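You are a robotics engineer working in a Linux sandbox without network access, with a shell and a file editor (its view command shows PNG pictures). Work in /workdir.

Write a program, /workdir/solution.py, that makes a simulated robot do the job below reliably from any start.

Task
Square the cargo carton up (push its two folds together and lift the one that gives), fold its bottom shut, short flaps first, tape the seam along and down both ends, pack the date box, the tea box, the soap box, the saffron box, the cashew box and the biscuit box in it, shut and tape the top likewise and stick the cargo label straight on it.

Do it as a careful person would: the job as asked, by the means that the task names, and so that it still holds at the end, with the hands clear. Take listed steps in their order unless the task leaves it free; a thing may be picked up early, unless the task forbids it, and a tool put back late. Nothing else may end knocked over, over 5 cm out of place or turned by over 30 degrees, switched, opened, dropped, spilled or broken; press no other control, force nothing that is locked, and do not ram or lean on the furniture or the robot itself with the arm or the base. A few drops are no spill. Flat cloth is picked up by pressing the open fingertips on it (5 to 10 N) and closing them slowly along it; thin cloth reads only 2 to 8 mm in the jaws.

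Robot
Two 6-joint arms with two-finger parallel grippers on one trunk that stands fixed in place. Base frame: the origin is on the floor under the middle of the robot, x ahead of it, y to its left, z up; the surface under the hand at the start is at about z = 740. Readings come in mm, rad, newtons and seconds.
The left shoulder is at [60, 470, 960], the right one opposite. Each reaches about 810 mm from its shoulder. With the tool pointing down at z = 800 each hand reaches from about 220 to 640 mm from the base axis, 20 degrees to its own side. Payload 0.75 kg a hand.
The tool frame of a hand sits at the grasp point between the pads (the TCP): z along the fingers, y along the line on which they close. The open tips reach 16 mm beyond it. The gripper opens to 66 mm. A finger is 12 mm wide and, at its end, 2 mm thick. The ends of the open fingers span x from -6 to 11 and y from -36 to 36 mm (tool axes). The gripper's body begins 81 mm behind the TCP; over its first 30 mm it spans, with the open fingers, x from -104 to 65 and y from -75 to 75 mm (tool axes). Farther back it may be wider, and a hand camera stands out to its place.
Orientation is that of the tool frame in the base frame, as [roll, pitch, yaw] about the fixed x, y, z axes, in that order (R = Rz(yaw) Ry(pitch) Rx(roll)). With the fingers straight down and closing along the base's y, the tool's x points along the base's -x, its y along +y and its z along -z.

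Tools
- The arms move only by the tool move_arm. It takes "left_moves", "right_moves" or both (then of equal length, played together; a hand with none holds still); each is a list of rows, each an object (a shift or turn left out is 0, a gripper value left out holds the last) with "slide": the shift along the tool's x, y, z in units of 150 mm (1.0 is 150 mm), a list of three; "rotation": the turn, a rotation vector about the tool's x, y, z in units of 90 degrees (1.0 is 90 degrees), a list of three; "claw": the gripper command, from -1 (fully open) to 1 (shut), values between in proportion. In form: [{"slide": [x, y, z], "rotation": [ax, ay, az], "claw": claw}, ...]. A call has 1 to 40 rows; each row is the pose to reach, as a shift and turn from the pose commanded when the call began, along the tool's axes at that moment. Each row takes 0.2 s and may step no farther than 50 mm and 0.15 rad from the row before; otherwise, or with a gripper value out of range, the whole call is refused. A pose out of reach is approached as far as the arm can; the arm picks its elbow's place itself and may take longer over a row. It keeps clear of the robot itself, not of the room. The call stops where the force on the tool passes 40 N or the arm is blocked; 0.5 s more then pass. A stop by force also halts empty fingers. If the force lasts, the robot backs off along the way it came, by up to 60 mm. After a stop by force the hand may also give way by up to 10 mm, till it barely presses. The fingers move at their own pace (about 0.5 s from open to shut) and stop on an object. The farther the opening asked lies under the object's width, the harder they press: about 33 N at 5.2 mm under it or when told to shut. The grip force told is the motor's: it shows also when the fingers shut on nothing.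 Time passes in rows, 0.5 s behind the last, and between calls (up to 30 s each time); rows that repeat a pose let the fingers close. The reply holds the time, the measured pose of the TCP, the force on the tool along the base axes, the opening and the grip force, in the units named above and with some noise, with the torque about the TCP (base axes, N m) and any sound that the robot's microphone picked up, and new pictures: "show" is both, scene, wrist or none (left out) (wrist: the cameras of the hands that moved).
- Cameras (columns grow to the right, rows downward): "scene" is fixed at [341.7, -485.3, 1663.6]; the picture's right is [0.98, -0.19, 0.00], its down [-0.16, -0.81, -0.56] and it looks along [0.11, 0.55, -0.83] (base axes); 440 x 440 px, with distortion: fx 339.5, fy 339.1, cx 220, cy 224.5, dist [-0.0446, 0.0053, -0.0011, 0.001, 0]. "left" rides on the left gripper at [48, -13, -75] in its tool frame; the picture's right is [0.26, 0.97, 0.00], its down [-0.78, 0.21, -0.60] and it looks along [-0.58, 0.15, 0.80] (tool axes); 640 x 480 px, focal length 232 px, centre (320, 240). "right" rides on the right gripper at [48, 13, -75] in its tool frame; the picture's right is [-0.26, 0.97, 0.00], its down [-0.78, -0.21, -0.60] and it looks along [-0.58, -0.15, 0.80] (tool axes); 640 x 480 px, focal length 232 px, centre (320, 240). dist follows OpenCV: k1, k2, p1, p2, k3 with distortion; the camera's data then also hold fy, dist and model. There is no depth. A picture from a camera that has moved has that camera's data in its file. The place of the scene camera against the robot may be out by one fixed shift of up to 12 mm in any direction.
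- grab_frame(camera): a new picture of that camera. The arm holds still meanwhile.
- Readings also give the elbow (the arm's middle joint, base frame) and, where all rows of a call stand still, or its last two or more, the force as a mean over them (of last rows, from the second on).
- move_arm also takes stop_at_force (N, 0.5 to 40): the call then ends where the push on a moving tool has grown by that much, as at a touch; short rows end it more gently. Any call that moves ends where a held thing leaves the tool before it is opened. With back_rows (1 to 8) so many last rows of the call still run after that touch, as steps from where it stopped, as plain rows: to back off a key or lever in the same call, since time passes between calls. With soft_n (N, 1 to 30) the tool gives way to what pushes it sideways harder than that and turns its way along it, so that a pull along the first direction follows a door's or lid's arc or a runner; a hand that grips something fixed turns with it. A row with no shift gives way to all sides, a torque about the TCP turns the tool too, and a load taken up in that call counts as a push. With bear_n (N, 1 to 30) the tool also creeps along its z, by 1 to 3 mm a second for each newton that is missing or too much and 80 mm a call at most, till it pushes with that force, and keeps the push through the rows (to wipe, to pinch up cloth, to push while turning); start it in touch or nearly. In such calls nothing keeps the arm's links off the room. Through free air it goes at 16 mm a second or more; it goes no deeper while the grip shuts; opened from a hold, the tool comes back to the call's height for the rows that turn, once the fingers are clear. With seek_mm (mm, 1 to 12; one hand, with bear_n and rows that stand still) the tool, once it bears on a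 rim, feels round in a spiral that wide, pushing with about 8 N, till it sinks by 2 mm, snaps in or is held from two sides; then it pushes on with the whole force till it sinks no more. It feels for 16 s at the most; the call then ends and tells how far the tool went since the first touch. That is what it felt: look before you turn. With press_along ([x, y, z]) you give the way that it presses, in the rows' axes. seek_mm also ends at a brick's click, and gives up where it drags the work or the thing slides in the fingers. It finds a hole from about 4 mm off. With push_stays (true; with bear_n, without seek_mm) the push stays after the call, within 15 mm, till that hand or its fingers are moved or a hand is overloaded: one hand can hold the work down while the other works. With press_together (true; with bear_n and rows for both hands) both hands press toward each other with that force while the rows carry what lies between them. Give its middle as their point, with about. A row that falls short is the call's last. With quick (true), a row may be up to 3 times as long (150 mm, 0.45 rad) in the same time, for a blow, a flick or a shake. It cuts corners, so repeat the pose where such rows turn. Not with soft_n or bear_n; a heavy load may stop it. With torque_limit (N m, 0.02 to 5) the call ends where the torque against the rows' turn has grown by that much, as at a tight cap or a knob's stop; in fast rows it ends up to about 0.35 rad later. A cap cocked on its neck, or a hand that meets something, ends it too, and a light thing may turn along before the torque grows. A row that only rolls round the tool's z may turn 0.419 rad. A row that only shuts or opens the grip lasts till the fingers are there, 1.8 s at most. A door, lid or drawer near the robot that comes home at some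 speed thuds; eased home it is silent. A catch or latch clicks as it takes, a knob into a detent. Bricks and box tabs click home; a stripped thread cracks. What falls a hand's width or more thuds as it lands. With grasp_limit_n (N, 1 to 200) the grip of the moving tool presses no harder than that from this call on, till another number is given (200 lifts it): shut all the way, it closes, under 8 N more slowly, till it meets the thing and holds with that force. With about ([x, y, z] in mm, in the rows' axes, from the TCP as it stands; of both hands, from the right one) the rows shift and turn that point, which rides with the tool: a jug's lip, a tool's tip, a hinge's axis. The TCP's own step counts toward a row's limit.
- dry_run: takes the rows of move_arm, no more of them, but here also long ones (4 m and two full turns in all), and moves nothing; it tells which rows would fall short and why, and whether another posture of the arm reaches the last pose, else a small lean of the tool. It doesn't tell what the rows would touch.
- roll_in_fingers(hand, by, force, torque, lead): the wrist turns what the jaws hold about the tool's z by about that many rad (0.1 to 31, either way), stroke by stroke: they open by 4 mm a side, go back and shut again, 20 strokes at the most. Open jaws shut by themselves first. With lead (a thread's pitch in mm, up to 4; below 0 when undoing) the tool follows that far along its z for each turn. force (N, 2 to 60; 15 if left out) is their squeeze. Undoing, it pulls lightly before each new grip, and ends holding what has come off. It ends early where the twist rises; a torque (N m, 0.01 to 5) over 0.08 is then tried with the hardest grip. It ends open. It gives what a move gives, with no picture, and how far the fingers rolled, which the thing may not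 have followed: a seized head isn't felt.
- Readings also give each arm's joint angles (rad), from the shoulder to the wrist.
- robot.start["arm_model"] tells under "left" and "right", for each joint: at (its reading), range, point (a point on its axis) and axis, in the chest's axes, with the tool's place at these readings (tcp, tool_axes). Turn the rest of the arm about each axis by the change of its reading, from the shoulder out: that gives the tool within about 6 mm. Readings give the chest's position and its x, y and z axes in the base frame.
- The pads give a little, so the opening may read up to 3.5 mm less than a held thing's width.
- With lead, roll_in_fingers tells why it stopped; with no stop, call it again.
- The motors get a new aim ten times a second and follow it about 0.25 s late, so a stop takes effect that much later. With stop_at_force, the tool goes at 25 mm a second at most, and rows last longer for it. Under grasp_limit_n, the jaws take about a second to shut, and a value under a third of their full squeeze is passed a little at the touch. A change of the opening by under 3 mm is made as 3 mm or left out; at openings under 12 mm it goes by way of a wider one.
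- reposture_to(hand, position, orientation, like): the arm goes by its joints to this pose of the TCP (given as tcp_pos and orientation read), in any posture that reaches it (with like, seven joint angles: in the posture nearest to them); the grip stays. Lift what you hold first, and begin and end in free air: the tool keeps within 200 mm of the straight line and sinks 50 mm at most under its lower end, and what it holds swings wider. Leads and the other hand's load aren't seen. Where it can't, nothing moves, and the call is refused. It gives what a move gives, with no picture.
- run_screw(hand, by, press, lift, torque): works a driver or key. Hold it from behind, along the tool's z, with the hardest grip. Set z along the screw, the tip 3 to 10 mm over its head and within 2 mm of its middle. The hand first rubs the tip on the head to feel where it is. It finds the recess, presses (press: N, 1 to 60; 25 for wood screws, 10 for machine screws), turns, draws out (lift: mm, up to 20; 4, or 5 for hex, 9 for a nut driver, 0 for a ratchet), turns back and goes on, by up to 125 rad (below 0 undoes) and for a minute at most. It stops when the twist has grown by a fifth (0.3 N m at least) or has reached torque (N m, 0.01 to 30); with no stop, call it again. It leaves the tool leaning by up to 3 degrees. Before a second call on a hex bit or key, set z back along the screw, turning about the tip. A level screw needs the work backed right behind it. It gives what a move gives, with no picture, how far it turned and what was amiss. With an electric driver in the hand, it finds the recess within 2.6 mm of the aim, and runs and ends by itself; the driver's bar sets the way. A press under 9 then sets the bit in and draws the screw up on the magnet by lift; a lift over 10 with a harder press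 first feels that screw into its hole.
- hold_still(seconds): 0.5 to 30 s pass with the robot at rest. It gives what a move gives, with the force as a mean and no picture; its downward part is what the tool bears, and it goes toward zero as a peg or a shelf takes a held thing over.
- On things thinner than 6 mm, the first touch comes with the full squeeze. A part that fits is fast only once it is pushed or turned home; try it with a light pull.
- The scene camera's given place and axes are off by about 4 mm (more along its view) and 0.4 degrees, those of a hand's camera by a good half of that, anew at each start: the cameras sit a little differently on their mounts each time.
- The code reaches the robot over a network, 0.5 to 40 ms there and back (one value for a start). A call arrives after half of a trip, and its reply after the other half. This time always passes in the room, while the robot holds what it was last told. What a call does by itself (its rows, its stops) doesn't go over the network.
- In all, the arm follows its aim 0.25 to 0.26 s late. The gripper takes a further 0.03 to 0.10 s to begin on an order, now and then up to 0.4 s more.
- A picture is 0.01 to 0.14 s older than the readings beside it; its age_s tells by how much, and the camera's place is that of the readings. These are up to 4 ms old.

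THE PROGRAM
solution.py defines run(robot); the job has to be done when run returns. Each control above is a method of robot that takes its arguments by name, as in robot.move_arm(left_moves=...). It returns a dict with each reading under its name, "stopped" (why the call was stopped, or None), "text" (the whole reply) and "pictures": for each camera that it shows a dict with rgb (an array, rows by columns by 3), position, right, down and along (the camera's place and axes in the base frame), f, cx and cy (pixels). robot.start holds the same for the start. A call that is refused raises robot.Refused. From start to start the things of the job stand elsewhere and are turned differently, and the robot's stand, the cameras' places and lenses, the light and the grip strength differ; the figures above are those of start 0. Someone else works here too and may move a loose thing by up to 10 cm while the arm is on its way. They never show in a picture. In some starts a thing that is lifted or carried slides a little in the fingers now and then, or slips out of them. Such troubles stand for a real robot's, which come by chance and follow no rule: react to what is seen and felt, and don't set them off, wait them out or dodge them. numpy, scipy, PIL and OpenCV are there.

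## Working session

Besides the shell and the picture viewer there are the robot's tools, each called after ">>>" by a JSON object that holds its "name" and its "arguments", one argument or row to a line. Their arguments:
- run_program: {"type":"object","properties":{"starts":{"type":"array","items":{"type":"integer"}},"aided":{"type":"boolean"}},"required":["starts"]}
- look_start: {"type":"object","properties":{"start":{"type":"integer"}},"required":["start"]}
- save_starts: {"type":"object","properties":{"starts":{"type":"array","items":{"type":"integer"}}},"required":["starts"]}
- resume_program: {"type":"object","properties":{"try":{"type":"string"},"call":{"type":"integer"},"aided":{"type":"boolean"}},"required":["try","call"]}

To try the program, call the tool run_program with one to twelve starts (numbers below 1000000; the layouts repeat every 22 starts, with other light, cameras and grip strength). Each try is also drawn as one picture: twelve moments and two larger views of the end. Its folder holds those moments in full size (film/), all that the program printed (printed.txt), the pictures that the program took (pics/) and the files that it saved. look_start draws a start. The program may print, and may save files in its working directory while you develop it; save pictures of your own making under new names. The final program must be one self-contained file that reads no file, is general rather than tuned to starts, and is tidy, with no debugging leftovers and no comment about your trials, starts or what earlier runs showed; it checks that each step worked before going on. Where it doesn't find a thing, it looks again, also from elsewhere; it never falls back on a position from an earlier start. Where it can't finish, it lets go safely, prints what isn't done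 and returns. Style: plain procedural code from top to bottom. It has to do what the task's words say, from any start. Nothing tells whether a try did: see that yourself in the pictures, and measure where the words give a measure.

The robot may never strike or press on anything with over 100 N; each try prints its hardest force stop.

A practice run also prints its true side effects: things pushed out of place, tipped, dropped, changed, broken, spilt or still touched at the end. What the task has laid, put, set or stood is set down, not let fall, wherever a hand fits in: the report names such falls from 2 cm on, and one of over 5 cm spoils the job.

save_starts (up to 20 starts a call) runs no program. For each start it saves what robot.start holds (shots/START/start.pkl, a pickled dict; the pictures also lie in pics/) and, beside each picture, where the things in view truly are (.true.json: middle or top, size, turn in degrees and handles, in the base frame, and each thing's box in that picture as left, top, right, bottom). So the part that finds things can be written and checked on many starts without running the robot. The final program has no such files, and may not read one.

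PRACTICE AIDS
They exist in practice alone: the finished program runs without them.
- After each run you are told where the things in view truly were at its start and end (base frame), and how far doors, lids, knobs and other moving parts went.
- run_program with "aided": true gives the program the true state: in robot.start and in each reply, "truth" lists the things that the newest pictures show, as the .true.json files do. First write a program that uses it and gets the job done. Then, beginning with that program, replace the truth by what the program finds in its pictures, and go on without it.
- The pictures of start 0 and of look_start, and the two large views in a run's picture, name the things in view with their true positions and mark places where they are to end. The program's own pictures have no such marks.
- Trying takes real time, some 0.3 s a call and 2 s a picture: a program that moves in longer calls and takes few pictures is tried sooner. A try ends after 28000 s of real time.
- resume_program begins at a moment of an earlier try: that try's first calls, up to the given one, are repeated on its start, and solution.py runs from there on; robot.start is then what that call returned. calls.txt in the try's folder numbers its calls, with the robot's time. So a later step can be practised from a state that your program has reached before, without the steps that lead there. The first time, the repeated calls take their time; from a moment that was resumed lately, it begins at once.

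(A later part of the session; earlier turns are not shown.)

```bash
cd /workdir; ls; ls src dev; wc -l src/* dev/*.py | tail -70
```

```text
dev
m1.png
m2.png
pics
runs
shots
solution.py
src
start0
v.png
dev:
cal.pkl
cal_free.pkl
camerr.py
dry.py
e1.py
e10.py
e11.py
e12.py
e13.py
e14.py
e15.py
e16.py
e17.py
e18.py
e19.py
e2.py
e20.py
e21.py
e22.py
e23.py
e24.py
e25.py
e26.py
e27.py
e28.py
e29.py
e3.py
e30.py
e31.py
e32.py
e33.py
e34.py
e35.py
e36.py
e37.py
e38.py
e39.py
e4.py
e40.py
e41.py
e42.py
e43.py
e44.py
e45.py
e46.py
e47.py
e48.py
e49.py
e5.py
e50.py
e6.py
e7.py
e8.py
e9.py
fr.py
fr2.py
fx.py
fx2.py
fx3.py
fx4.py
gun.py
kin.py
lib0.py
mk.sh
mont.py
mot.py
mot_old.py
o.sh
o2.sh
off.py
steps.py
t.py
t2.py
t3.py
t4.py
t5.py
tpl.pkl
truecam.py
up.py
vis.py
world.py

src:
p1.py
p2.py
    12 dev/e13.py
    17 dev/e14.py
    13 dev/e15.py
    17 dev/e16.py
    15 dev/e17.py
    25 dev/e18.py
    20 dev/e19.py
    25 dev/e2.py
    15 dev/e20.py
     7 dev/e21.py
    13 dev/e22.py
    11 dev/e23.py
    33 dev/e24.py
    22 dev/e25.py
    12 dev/e26.py
    13 dev/e27.py
     6 dev/e28.py
     6 dev/e29.py
    26 dev/e3.py
     6 dev/e30.py
     7 dev/e31.py
     8 dev/e32.py
     7 dev/e33.py
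    15 dev/e34.py
    23 dev/e35.py
    33 dev/e36.py
    13 dev/e37.py
    23 dev/e38.py
    17 dev/e39.py
    11 dev/e4.py
     8 dev/e40.py
    13 dev/e41.py
    33 dev/e42.py
    11 dev/e43.py
    10 dev/e44.py
    10 dev/e45.py
    21 dev/e46.py
     7 dev/e47.py
    29 dev/e48.py
    19 dev/e49.py
    20 dev/e5.py
    26 dev/e50.py
    20 dev/e6.py
    14 dev/e7.py
    18 dev/e8.py
    14 dev/e9.py
    30 dev/fr.py
    22 dev/fr2.py
    39 dev/fx.py
    25 dev/fx2.py
    13 dev/fx3.py
    27 dev/fx4.py
    43 dev/gun.py
    50 dev/kin.py
    29 dev/lib0.py
    23 dev/mont.py
   196 dev/mot.py
   171 dev/mot_old.py
    15 dev/off.py
   174 dev/steps.py
    51 dev/t.py
    10 dev/t2.py
    10 dev/t3.py
    26 dev/t4.py
     9 dev/t5.py
    77 dev/truecam.py
    20 dev/up.py
   128 dev/vis.py
    97 dev/world.py
  2959 total
```

```bash
cd /workdir; cat src/p1.py
```

```text
"""Sets up, packs, tapes and labels the cargo carton.

Lengths are in mm, angles in degrees, forces in N, all in the base frame unless said otherwise.
A pose is (point, axes, push): where the tool is to be and the force that it is to exert there.
A block is (middle, axes, half sizes); every thing is modelled as a list of blocks.
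The carton's frame has x along the seam and z towards the flaps that are being worked on.
Its sides are numbered 0 (end at +x), 1 (long, at +y), 2 (end at -x) and 3 (long, at -y).
"""
import math

import cv2
import numpy as np
from scipy.optimize import least_squares
from scipy.spatial.transform import Rotation

HANDS = ('left', 'right')
TABLE = 740.0
UP = np.array([0.0, 0.0, 1.0])
NO_PUSH = np.zeros(3)

LINK = {}      # the robot and its last reply
ARM = {}       # for each hand: what it was told, where it is meant to be, what it carries
CAL = {'left': np.zeros(12), 'right': np.zeros(12), 'scene': np.zeros(6)}  # joint and camera offsets
CAST = {'left': (0, 0), 'right': (0, 0), 'scene': (0, 0)}                  # colour cast of each camera
ROOM = {}      # the blocks that the arms keep clear of, by name
PLACE = {}     # x, y and heading of the loose things
CARTON = {}    # middle, axes, skew and flap angles of the carton
GUN = {}       # roller and axes of the tape gun in the right tool's frame


# ---------------------------------------------------------------- geometry

def sin(angle):
    return math.sin(math.radians(angle))


def cos(angle):
    return math.cos(math.radians(angle))


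def atan2(y, x):
    return math.degrees(math.atan2(y, x))


def wrap(angle, period=360):
    return (angle + period / 2) % period - period / 2


def norm(v):
    return float(np.linalg.norm(v))


def unit(v):
    return np.asarray(v, float) / norm(v)


def rx(a):
    return np.array([[1, 0, 0], [0, cos(a), -sin(a)], [0, sin(a), cos(a)]])


def ry(a):
    return np.array([[cos(a), 0, sin(a)], [0, 1, 0], [-sin(a), 0, cos(a)]])


def rz(a):
    return np.array([[cos(a), -sin(a), 0], [sin(a), cos(a), 0], [0, 0, 1]])


def turn(vector):
    return Rotation.from_rotvec(np.radians(vector)).as_matrix()


def turn_of(axes):
    return np.degrees(Rotation.from_matrix(axes).as_rotvec())


def heading(axes):
    return atan2(axes[1, 0], axes[0, 0])


def frame(z, x):
    """Axes with this z, and with x as near to the given one as can be."""
    z = unit(z)
    x = unit(x - z * np.dot(x, z))
    return np.column_stack([x, np.cross(z, x), z])


def tilted(azimuth, tilt, roll=0.0):
    """A tool that points down and by tilt towards the azimuth."""
    return rz(azimuth) @ ry(180 - tilt) @ rz(roll)


def at(point, axes, spot=(0, 0, 0), push=NO_PUSH):
    """The pose that puts a spot of the tool on a point."""
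    return np.asarray(point, float) - axes @ np.asarray(spot, float), axes, np.asarray(push, float)


def moved(pose, shift):
    return pose[0] + shift, pose[1], NO_PUSH


def between(a, b, share):
    axes = a[1] @ turn(turn_of(a[1].T @ b[1]) * share)
    return a[0] + (b[0] - a[0]) * share, axes, a[2] + (b[2] - a[2]) * share


def steps_between(a, b, step, swing):
    return max(1, math.ceil(max(norm(b[0] - a[0]) / step, norm(turn_of(a[1].T @ b[1])) / swing, norm(b[2] - a[2]) / 2)))


def block(middle, axes, half):
    return np.asarray(middle, float), axes, np.asarray(half, float)


def placed(blocks, place):
    """Blocks given round a point of the table, put at (x, y, heading)."""
    axes = rz(place[2])
    return [(axes @ c + [place[0], place[1], TABLE], axes @ R, half) for c, R, half in blocks]


def distances(points, blocks):
    """How far each point is from the nearest block; below zero inside."""
    c, R, half = (np.array(x) for x in zip(*blocks))
    d = np.abs(np.einsum('nbi,bij->nbj', points[:, None] - c, R)) - half
    return (np.linalg.norm(np.maximum(d, 0), axis=2) + np.minimum(d.max(2), 0)).min(1)


def need(condition, trouble):
    if not condition:
        raise RuntimeError(trouble)


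# ---------------------------------------------------------------- the arms' kinematics

MIRROR = {'left': -1.0, 'right': 1.0}
SHOULDER = {'left': np.array([60.0, 470, 960]), 'right': np.array([60.0, -470, 960])}
UPPER_ARM, FOREARM, HAND = np.array([59.55, 0, 300]), 300.0, 199.7
LIMITS = np.array([[-174, 174], [-103, 69], [12, 177], [-174, 174], [-104, 125], [-174, 174]])
JOINT_COST = np.array([1.5, 1.5, 1.2, 0.5, 0.7, 0.3])


def chain(hand, q):
    """Elbow, wrist, tool point and tool axes."""
    s = MIRROR[hand]
    elbow = SHOULDER[hand] + rz(s * q[0]) @ ry(q[1]) @ UPPER_ARM
    fore = rz(s * q[0]) @ ry(q[1] + q[2])
    wrist = elbow + fore[:, 2] * FOREARM
    axes = fore @ rz(s * q[3]) @ ry(q[4]) @ rz(s * q[5])
    return elbow, wrist, wrist + axes[:, 2] * HAND, axes


def forward(hand, q):
    return chain(hand, q)[2:] + (NO_PUSH,)


def postures(hand, pose):
    """All joint angles that reach a pose."""
    s, upper = MIRROR[hand], norm(UPPER_ARM)
    w = pose[0] - pose[1][:, 2] * HAND - SHOULDER[hand]
    c = (w @ w - upper ** 2 - FOREARM ** 2) / (2 * upper * FOREARM)
    if abs(c) > 1:
        return []
    bend, crank = math.degrees(math.acos(c)), atan2(UPPER_ARM[0], UPPER_ARM[2])
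    q0 = s * atan2(w[1], w[0])
    q1 = atan2(math.hypot(w[0], w[1]), w[2]) - atan2(FOREARM * sin(bend), upper + FOREARM * c) - crank
    q2 = bend + crank
    M = (rz(s * q0) @ ry(q1 + q2)).T @ pose[1]
    both = [np.array([q0, q1, q2, s * atan2(f * M[1, 2], f * M[0, 2]), f * atan2(math.hypot(M[0, 2], M[1, 2]), M[2, 2]),
                      s * atan2(f * M[2, 1], -f * M[2, 0])]) for f in (1, -1)]
    return [q for q in both if np.all(q >= LIMITS[:, 0]) and np.all(q <= LIMITS[:, 1])]


def follow(hand, q, poses):
    """The joint angles along the poses, going on from q; None if the arm cannot follow."""
    run = []
    for pose in poses:
        options = [pose[3]] if len(pose) > 3 else postures(hand, pose)
        options = [o for o in options if np.abs(o - q).max() < 80]
        if not options:
            return None
        q = min(options, key=lambda o: np.abs(o - q).sum())
        run.append(q)
    return np.array(run)


def strain(run):
    """How far a run of joint angles gets into the straight wrist, the straight elbow or the joints' ends."""
    near_end = np.maximum(LIMITS[:, 0] + 10 - run, run - LIMITS[:, 1] + 10).max()
    return max(0, near_end) + max(0, 16 - np.abs(run[:, 4]).min()) + max(0, 28 - run[:, 2].min())


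def best_run(hand, poses):
    """Cost and joint angles of the easiest way to follow the poses."""
    best = (np.inf, None)
    for q in postures(hand, poses[0]):
        run = follow(hand, q, poses)
        if run is not None:
            now = ARM[hand]['q']
            cost = np.abs(q - now) @ JOINT_COST / 60 + (q[4] * now[4] < 0) + 2 * strain(run)
            best = min(best, (cost, run), key=lambda x: x[0])
    return best


def jacobian(hand, q):
    s = MIRROR[hand]
    elbow, wrist, point, axes = chain(hand, q)
    waist = rz(s * q[0])
    fore = waist @ ry(q[1] + q[2])
    ways = [s * UP, waist[:, 1], waist[:, 1], s * fore[:, 2], (fore @ rz(s * q[3]))[:, 1], s * axes[:, 2]]
    pivots = [SHOULDER[hand], SHOULDER[hand], elbow, wrist, wrist, wrist]
    return np.column_stack([np.r_[np.cross(a, point - o) / 1000, a] for a, o in zip(ways, pivots)])


def corrected(hand, q, point, axes, offsets):
    """Where something on the hand truly is, given where the motors put it and the joints' offsets."""
    read, true = forward(hand, q), forward(hand, q + offsets[:6])
    change = true[1] @ read[1].T
    return true[0] + change @ (point - read[0]), change @ axes


# ---------------------------------------------------------------- moving the soft arms

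STIFFNESS = np.radians([90, 250, 220, 70, 70, 30])          # N m per degree
SAG = np.array([0, 0.117, 0.127, 0.57, 0.32, 0.3])          # degrees per N m of the arm's own weight
RUB = np.array([0.28, 0.12, 0.13, 0.11, 0.145, 0.28])       # degrees lost to friction
RUB_LOADED = np.array([0.03, 0.062, 0.068, 0.14, 0.05, 0])  # more of that per N m


def joints(hand):
    return np.degrees(np.delete(np.array(LINK['reply'][hand + '_joint angles'], float), 2))


def read_pose(hand):
    reply = LINK['reply']
    return at(reply[hand + '_tcp_pos'], Rotation.from_euler('xyz', reply[hand + '_orientation']).as_matrix())


def pose_of(hand):
    return at(*corrected(hand, joints(hand), *read_pose(hand)[:2], CAL[hand]))


def aim_of(hand):
    return ARM[hand]['aim']


def gap_of(hand):
    return LINK['reply'][hand + '_finger_gap']


def resync(hand):
    """Take the measured pose as the commanded one, as the robot does after a stop."""
    ARM[hand].update(sent=read_pose(hand), aim=pose_of(hand), q=joints(hand) + CAL[hand][:6], asked=joints(hand),
                     way=np.zeros(6), lost=True, anchored=False)


def own_weight(hand, q, J):
    elbow, wrist, point, axes = chain(hand, q)
    torque = np.zeros(6)
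    for where, mass, n in ((elbow, 0.92, 2), (wrist, 0.84, 3), (wrist + axes @ [-7, 0, 100], 0.9, 6)):
        weight = -9.81 * mass * UP
        torque[:n] += (J.T @ np.r_[weight, np.cross((where - point) / 1000, weight)])[:n]
    return torque


def motor_pose(hand, q, pose):
    """The command that gets the tool to a pose in spite of offsets, sag, load and friction."""
    arm, J = ARM[hand], jacobian(hand, q)
    lift = arm['weight'] * UP
    effort = J.T @ np.r_[pose[2] + lift, np.cross(pose[1] @ arm['lever'] / 1000, lift)]
    weight = own_weight(hand, q, J)
    asked = q - CAL[hand][:6] + effort / STIFFNESS - SAG * weight
    arm.update(way=np.clip(arm['way'] + (asked - arm['asked']) / 0.17, -1, 1), asked=asked, q=q, aim=pose[:3])
    return forward(hand, asked + arm['way'] * (RUB + RUB_LOADED * np.abs(weight - 0.7 * effort)))


def anchor(hand):
    """After a move through free air, put the miss down to the commanded pose."""
    arm = ARM[hand]
    if arm['anchored']:
        return
    gain = 1.0 if arm['lost'] else 0.65
    read, meant = read_pose(hand), forward(hand, arm['q'] - CAL[hand][:6])
    arm.update(sent=at(arm['sent'][0] + gain * (read[0] - meant[0]), turn(gain * turn_of(read[1] @ meant[1].T)) @ arm['sent'][1]),
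               asked=arm['asked'] + gain * (joints(hand) + CAL[hand][:6] - arm['q']), lost=False, anchored=True)


def row_for(hand, pose, gap):
    point, axes = ARM[hand]['sent'][:2]
    row = {'slide': list(axes.T @ (pose[0] - point) / 150), 'rotation': list(turn_of(axes.T @ pose[1]) / 90)}
    if gap is not None:
        row['claw'] = float(np.clip(1 - gap / 33, -1, 1))
    return row


def play(paths, gaps=None, free=False, **options):
    """Send the hands along equally long lists of poses. Returns False if the robot cut the move short."""
    count = len(next(iter(paths.values())))
    gaps = {hand: gap if isinstance(gap, list) else [gap] * count for hand, gap in {**dict.fromkeys(paths), **(gaps or {})}.items()}
    runs = {hand: follow(hand, ARM[hand]['q'], path) for hand, path in paths.items()}
    need(all(run is not None for run in runs.values()), 'a pose is out of reach')
    rows, last = [], {hand: ARM[hand]['sent'] for hand in paths}
    for i in range(count):
        goal = {hand: motor_pose(hand, runs[hand][i], paths[hand][i]) for hand in paths}
        n = max(steps_between(last[hand], goal[hand], 49, 8.4) for hand in paths)
        rows += [(i, {hand: between(last[hand], goal[hand], (k + 1) / n) for hand in paths}) for k in range(n)]
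        last = goal
    for first in range(0, len(rows), 40):
        part = rows[first:first + 40]
        moves = {hand + '_moves': [row_for(hand, row[hand], gaps[hand][i]) for i, row in part] for hand in paths}
        reply = LINK['reply'] = LINK['robot'].move_arm(**moves, **options)
        for hand in paths:
            ARM[hand].update(sent=part[-1][1][hand], anchored=False)
        if reply['stopped'] or 'out of reach' in reply['text']:
            for hand in paths:
                resync(hand)
            if 'left the tool' not in (reply['stopped'] or '') or any(len(ARM[hand]['held']) for hand in paths):
                return False
            i = part[int(reply['stopped'].split('row ')[1].split()[0]) - 1][0]
            return play({hand: paths[hand][i:] for hand in paths}, {hand: gaps[hand][i:] for hand in paths}, free, **options)
    if free:
        for hand in paths:
            anchor(hand)
    return True


def glide_both(stations, gaps=None, step=12, free=False):
    """Move in straight lines; the hands pass each station, a dict of poses, together."""
    now = {hand: aim_of(hand) for hand in stations[0]}
    paths = {hand: [] for hand in now}
    for station in stations:
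        n = max(steps_between(now[hand], station[hand], step, 5.7) for hand in now)
        for hand in now:
            paths[hand] += [between(now[hand], station[hand], (k + 1) / n) for k in range(n)]
        now = station
    return play(paths, gaps, free)


def glide(hand, *poses, gap=None, step=12, free=False):
    return glide_both([{hand: pose} for pose in poses], {hand: gap}, step, free)


def grip(hand, gap, **options):
    return play({hand: [aim_of(hand)] * 4}, {hand: gap}, **options)


def wait(seconds):
    LINK['reply'] = LINK['robot'].hold_still(seconds=seconds)


def settle(*hands):
    """Trim out what is left of the miss of hands that are in free air."""
    for _ in range(2):
        off = [hand for hand in hands if norm(pose_of(hand)[0] - aim_of(hand)[0]) > 2
               or norm(turn_of(pose_of(hand)[1].T @ aim_of(hand)[1])) > 0.6]
        if not off:
            return
        for hand in off:
            anchor(hand)
        play({hand: [aim_of(hand)] for hand in off}, free=True)


def carry(hand, balls=(), weight=0.0, lever=(0, 0, 0)):
    """Note what a hand holds: balls (x, y, z, radius) round it and its weight, in the tool's frame."""
    ARM[hand].update(held=np.array(balls, float).reshape(-1, 4), weight=weight, lever=np.array(lever, float))


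# ---------------------------------------------------------------- routes clear of the room

GRIPPER = [(0, y, -95, 23) for y in (-58, -29, 0, 29, 58)] + [(-68, 0, -102, 26), (-95, 0, -108, 28), (0, 0, -130, 34),
                                                              (0, 0, -165, 34), (0, 0, -200, 36)]
FINGER = [(2, 1, 11, 6), (2, 3, -4, 9), (1, 5, -22, 13), (8, 9, -44, 14), (-7, 9, -44, 14), (13, 12, -66, 16), (-13, 12, -66, 16)]
BEAM = [block((-15, 0, 808), np.eye(3), (200, 700, 25))] + [block(SHOULDER[hand] - 70 * UP, np.eye(3), (60, 60, 70)) for hand in HANDS]


def balls_of(hand, q, gap):
    """Middles and radii of balls that cover the forearm, the hand and what it holds."""
    elbow, wrist, point, axes = chain(hand, q)
    fingers = [(x, s * (gap / 2 + y), z, r) for s in (-1, 1) for x, y, z, r in FINGER]
    tool = np.vstack([GRIPPER, (52, 13 * MIRROR[hand], -84, 21), fingers, ARM[hand]['held']])
    forearm = elbow + np.outer(np.linspace(0, 0.88, 8), wrist - elbow)
    return np.vstack([point + tool[:, :3] @ axes.T, forearm]), np.r_[tool[:, 3], np.full(8, 38.0)]


def room_for(hand, q, gap, without=()):
    """The least distance from the arm to the room, its own stand and (unless left out) the other arm."""
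    middles, radii = balls_of(hand, q, gap)
    blocks = BEAM + [b for name, thing in ROOM.items() if name not in without for b in thing]
    least = (distances(middles, blocks) - radii).min()
    other = HANDS[hand == 'left']
    if other not in without:
        others, sizes = balls_of(other, ARM[other]['q'], gap_of(other))
        least = min(least, (np.linalg.norm(middles[:, None] - others, axis=2) - radii[:, None] - sizes).min() - 10)
    return least


def joint_line(hand, q0, q1):
    """Poses along a straight line in the joints; the wrist is turned before or after it passes straight."""
    stops = [q0, q1]
    b0, b1 = q0[4] - CAL[hand][4], q1[4] - CAL[hand][4]
    if b0 * b1 < 0:
        a, b = (q0 + (q1 - q0) * np.clip((b0 - np.sign(b0) * e) / (b0 - b1), 0, 1) for e in (10, -10))
        before, after = max(abs(b0) - 10, 1e-6), max(abs(b1) - 10, 1e-6)
        a[[3, 5]] = b[[3, 5]] = (q0 + (q1 - q0) * before / (before + after))[[3, 5]]
        straight, e = (a + b) / 2, np.sign(b0) * 3.5 * np.eye(6)[4]
        straight[4] = CAL[hand][4]
        stops = [q0, a, straight + e, straight - e, b, q1]
    path = []
    for a, b in zip(stops, stops[1:]):
        poses = [forward(hand, q) for q in np.linspace(a, b, 7)]
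        length = max(max(norm(v[0] - u[0]) / 32, norm(turn_of(u[1].T @ v[1])) / 6.3) for u, v in zip(poses, poses[1:]))
        n = max(1, math.ceil(max(6 * length, np.abs(b - a).max() / 11)))
        path += [forward(hand, q) + (q,) for q in np.linspace(a, b, n + 1)[1:]]
    return path


def route(hand, goal, gap):
    """A short path to the joint angles that keeps 30 mm from everything, or as much as its ends allow."""
    start, dice = ARM[hand]['q'], np.random.default_rng(0)
    ends = [(q, room_for(hand, q, gap) - 3) for q in (start, goal)]
    best = (np.inf, None, 0)
    for attempt in range(400):
        spread = min(0.15 + attempt / 150, 1.0)
        shares = ((0.5,), (0.15, 0.85), (0.1,), (0.9,))[attempt % 4] if attempt else ()
        vias = [start + (goal - start) * f + spread * dice.normal([0, -23, 0, 0, 0, 0], [23, 17, 23, 34, 29, 29]) for f in shares]
        if vias and strain(np.array(vias)) > 0:
            continue
        stops = [start] + vias + [goal]
        path = [pose for a, b in zip(stops, stops[1:]) for pose in joint_line(hand, a, b)]
        short = 0
        for pose in path:
            wanted = min([30] + [room + 0.9 * np.abs(pose[3] - q) @ JOINT_COST for q, room in ends])
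            short = max(short, wanted - room_for(hand, pose[3], gap))
            if 10 * short + len(path) >= best[0]:
                break
        else:
            best = (10 * short + len(path), path, short)
        if best[2] == 0 and (attempt == 0 or attempt > 30):
            break
    need(best[2] < 28, 'the %s arm has no free way' % hand)
    return best[1]


def travel(hand, *poses, gap=None):
    """Go through free air to the first pose, in a posture from which the others can be followed."""
    run = best_run(hand, poses)[1]
    need(run is not None, 'a pose is out of the %s arm\'s reach' % hand)
    for _ in range(3):
        if play({hand: route(hand, run[0], max(gap or 0, gap_of(hand)))}, {hand: gap}, free=True):
            return True
        if 'left the tool' in (LINK['reply']['stopped'] or ''):
            return False
    need(norm(pose_of(hand)[0] - poses[0][0]) < 25, 'the %s arm is held up' % hand)
    return True


def park(hand):
    travel(hand, at((300, -430 * MIRROR[hand], 1030), tilted(0, 0)))
```

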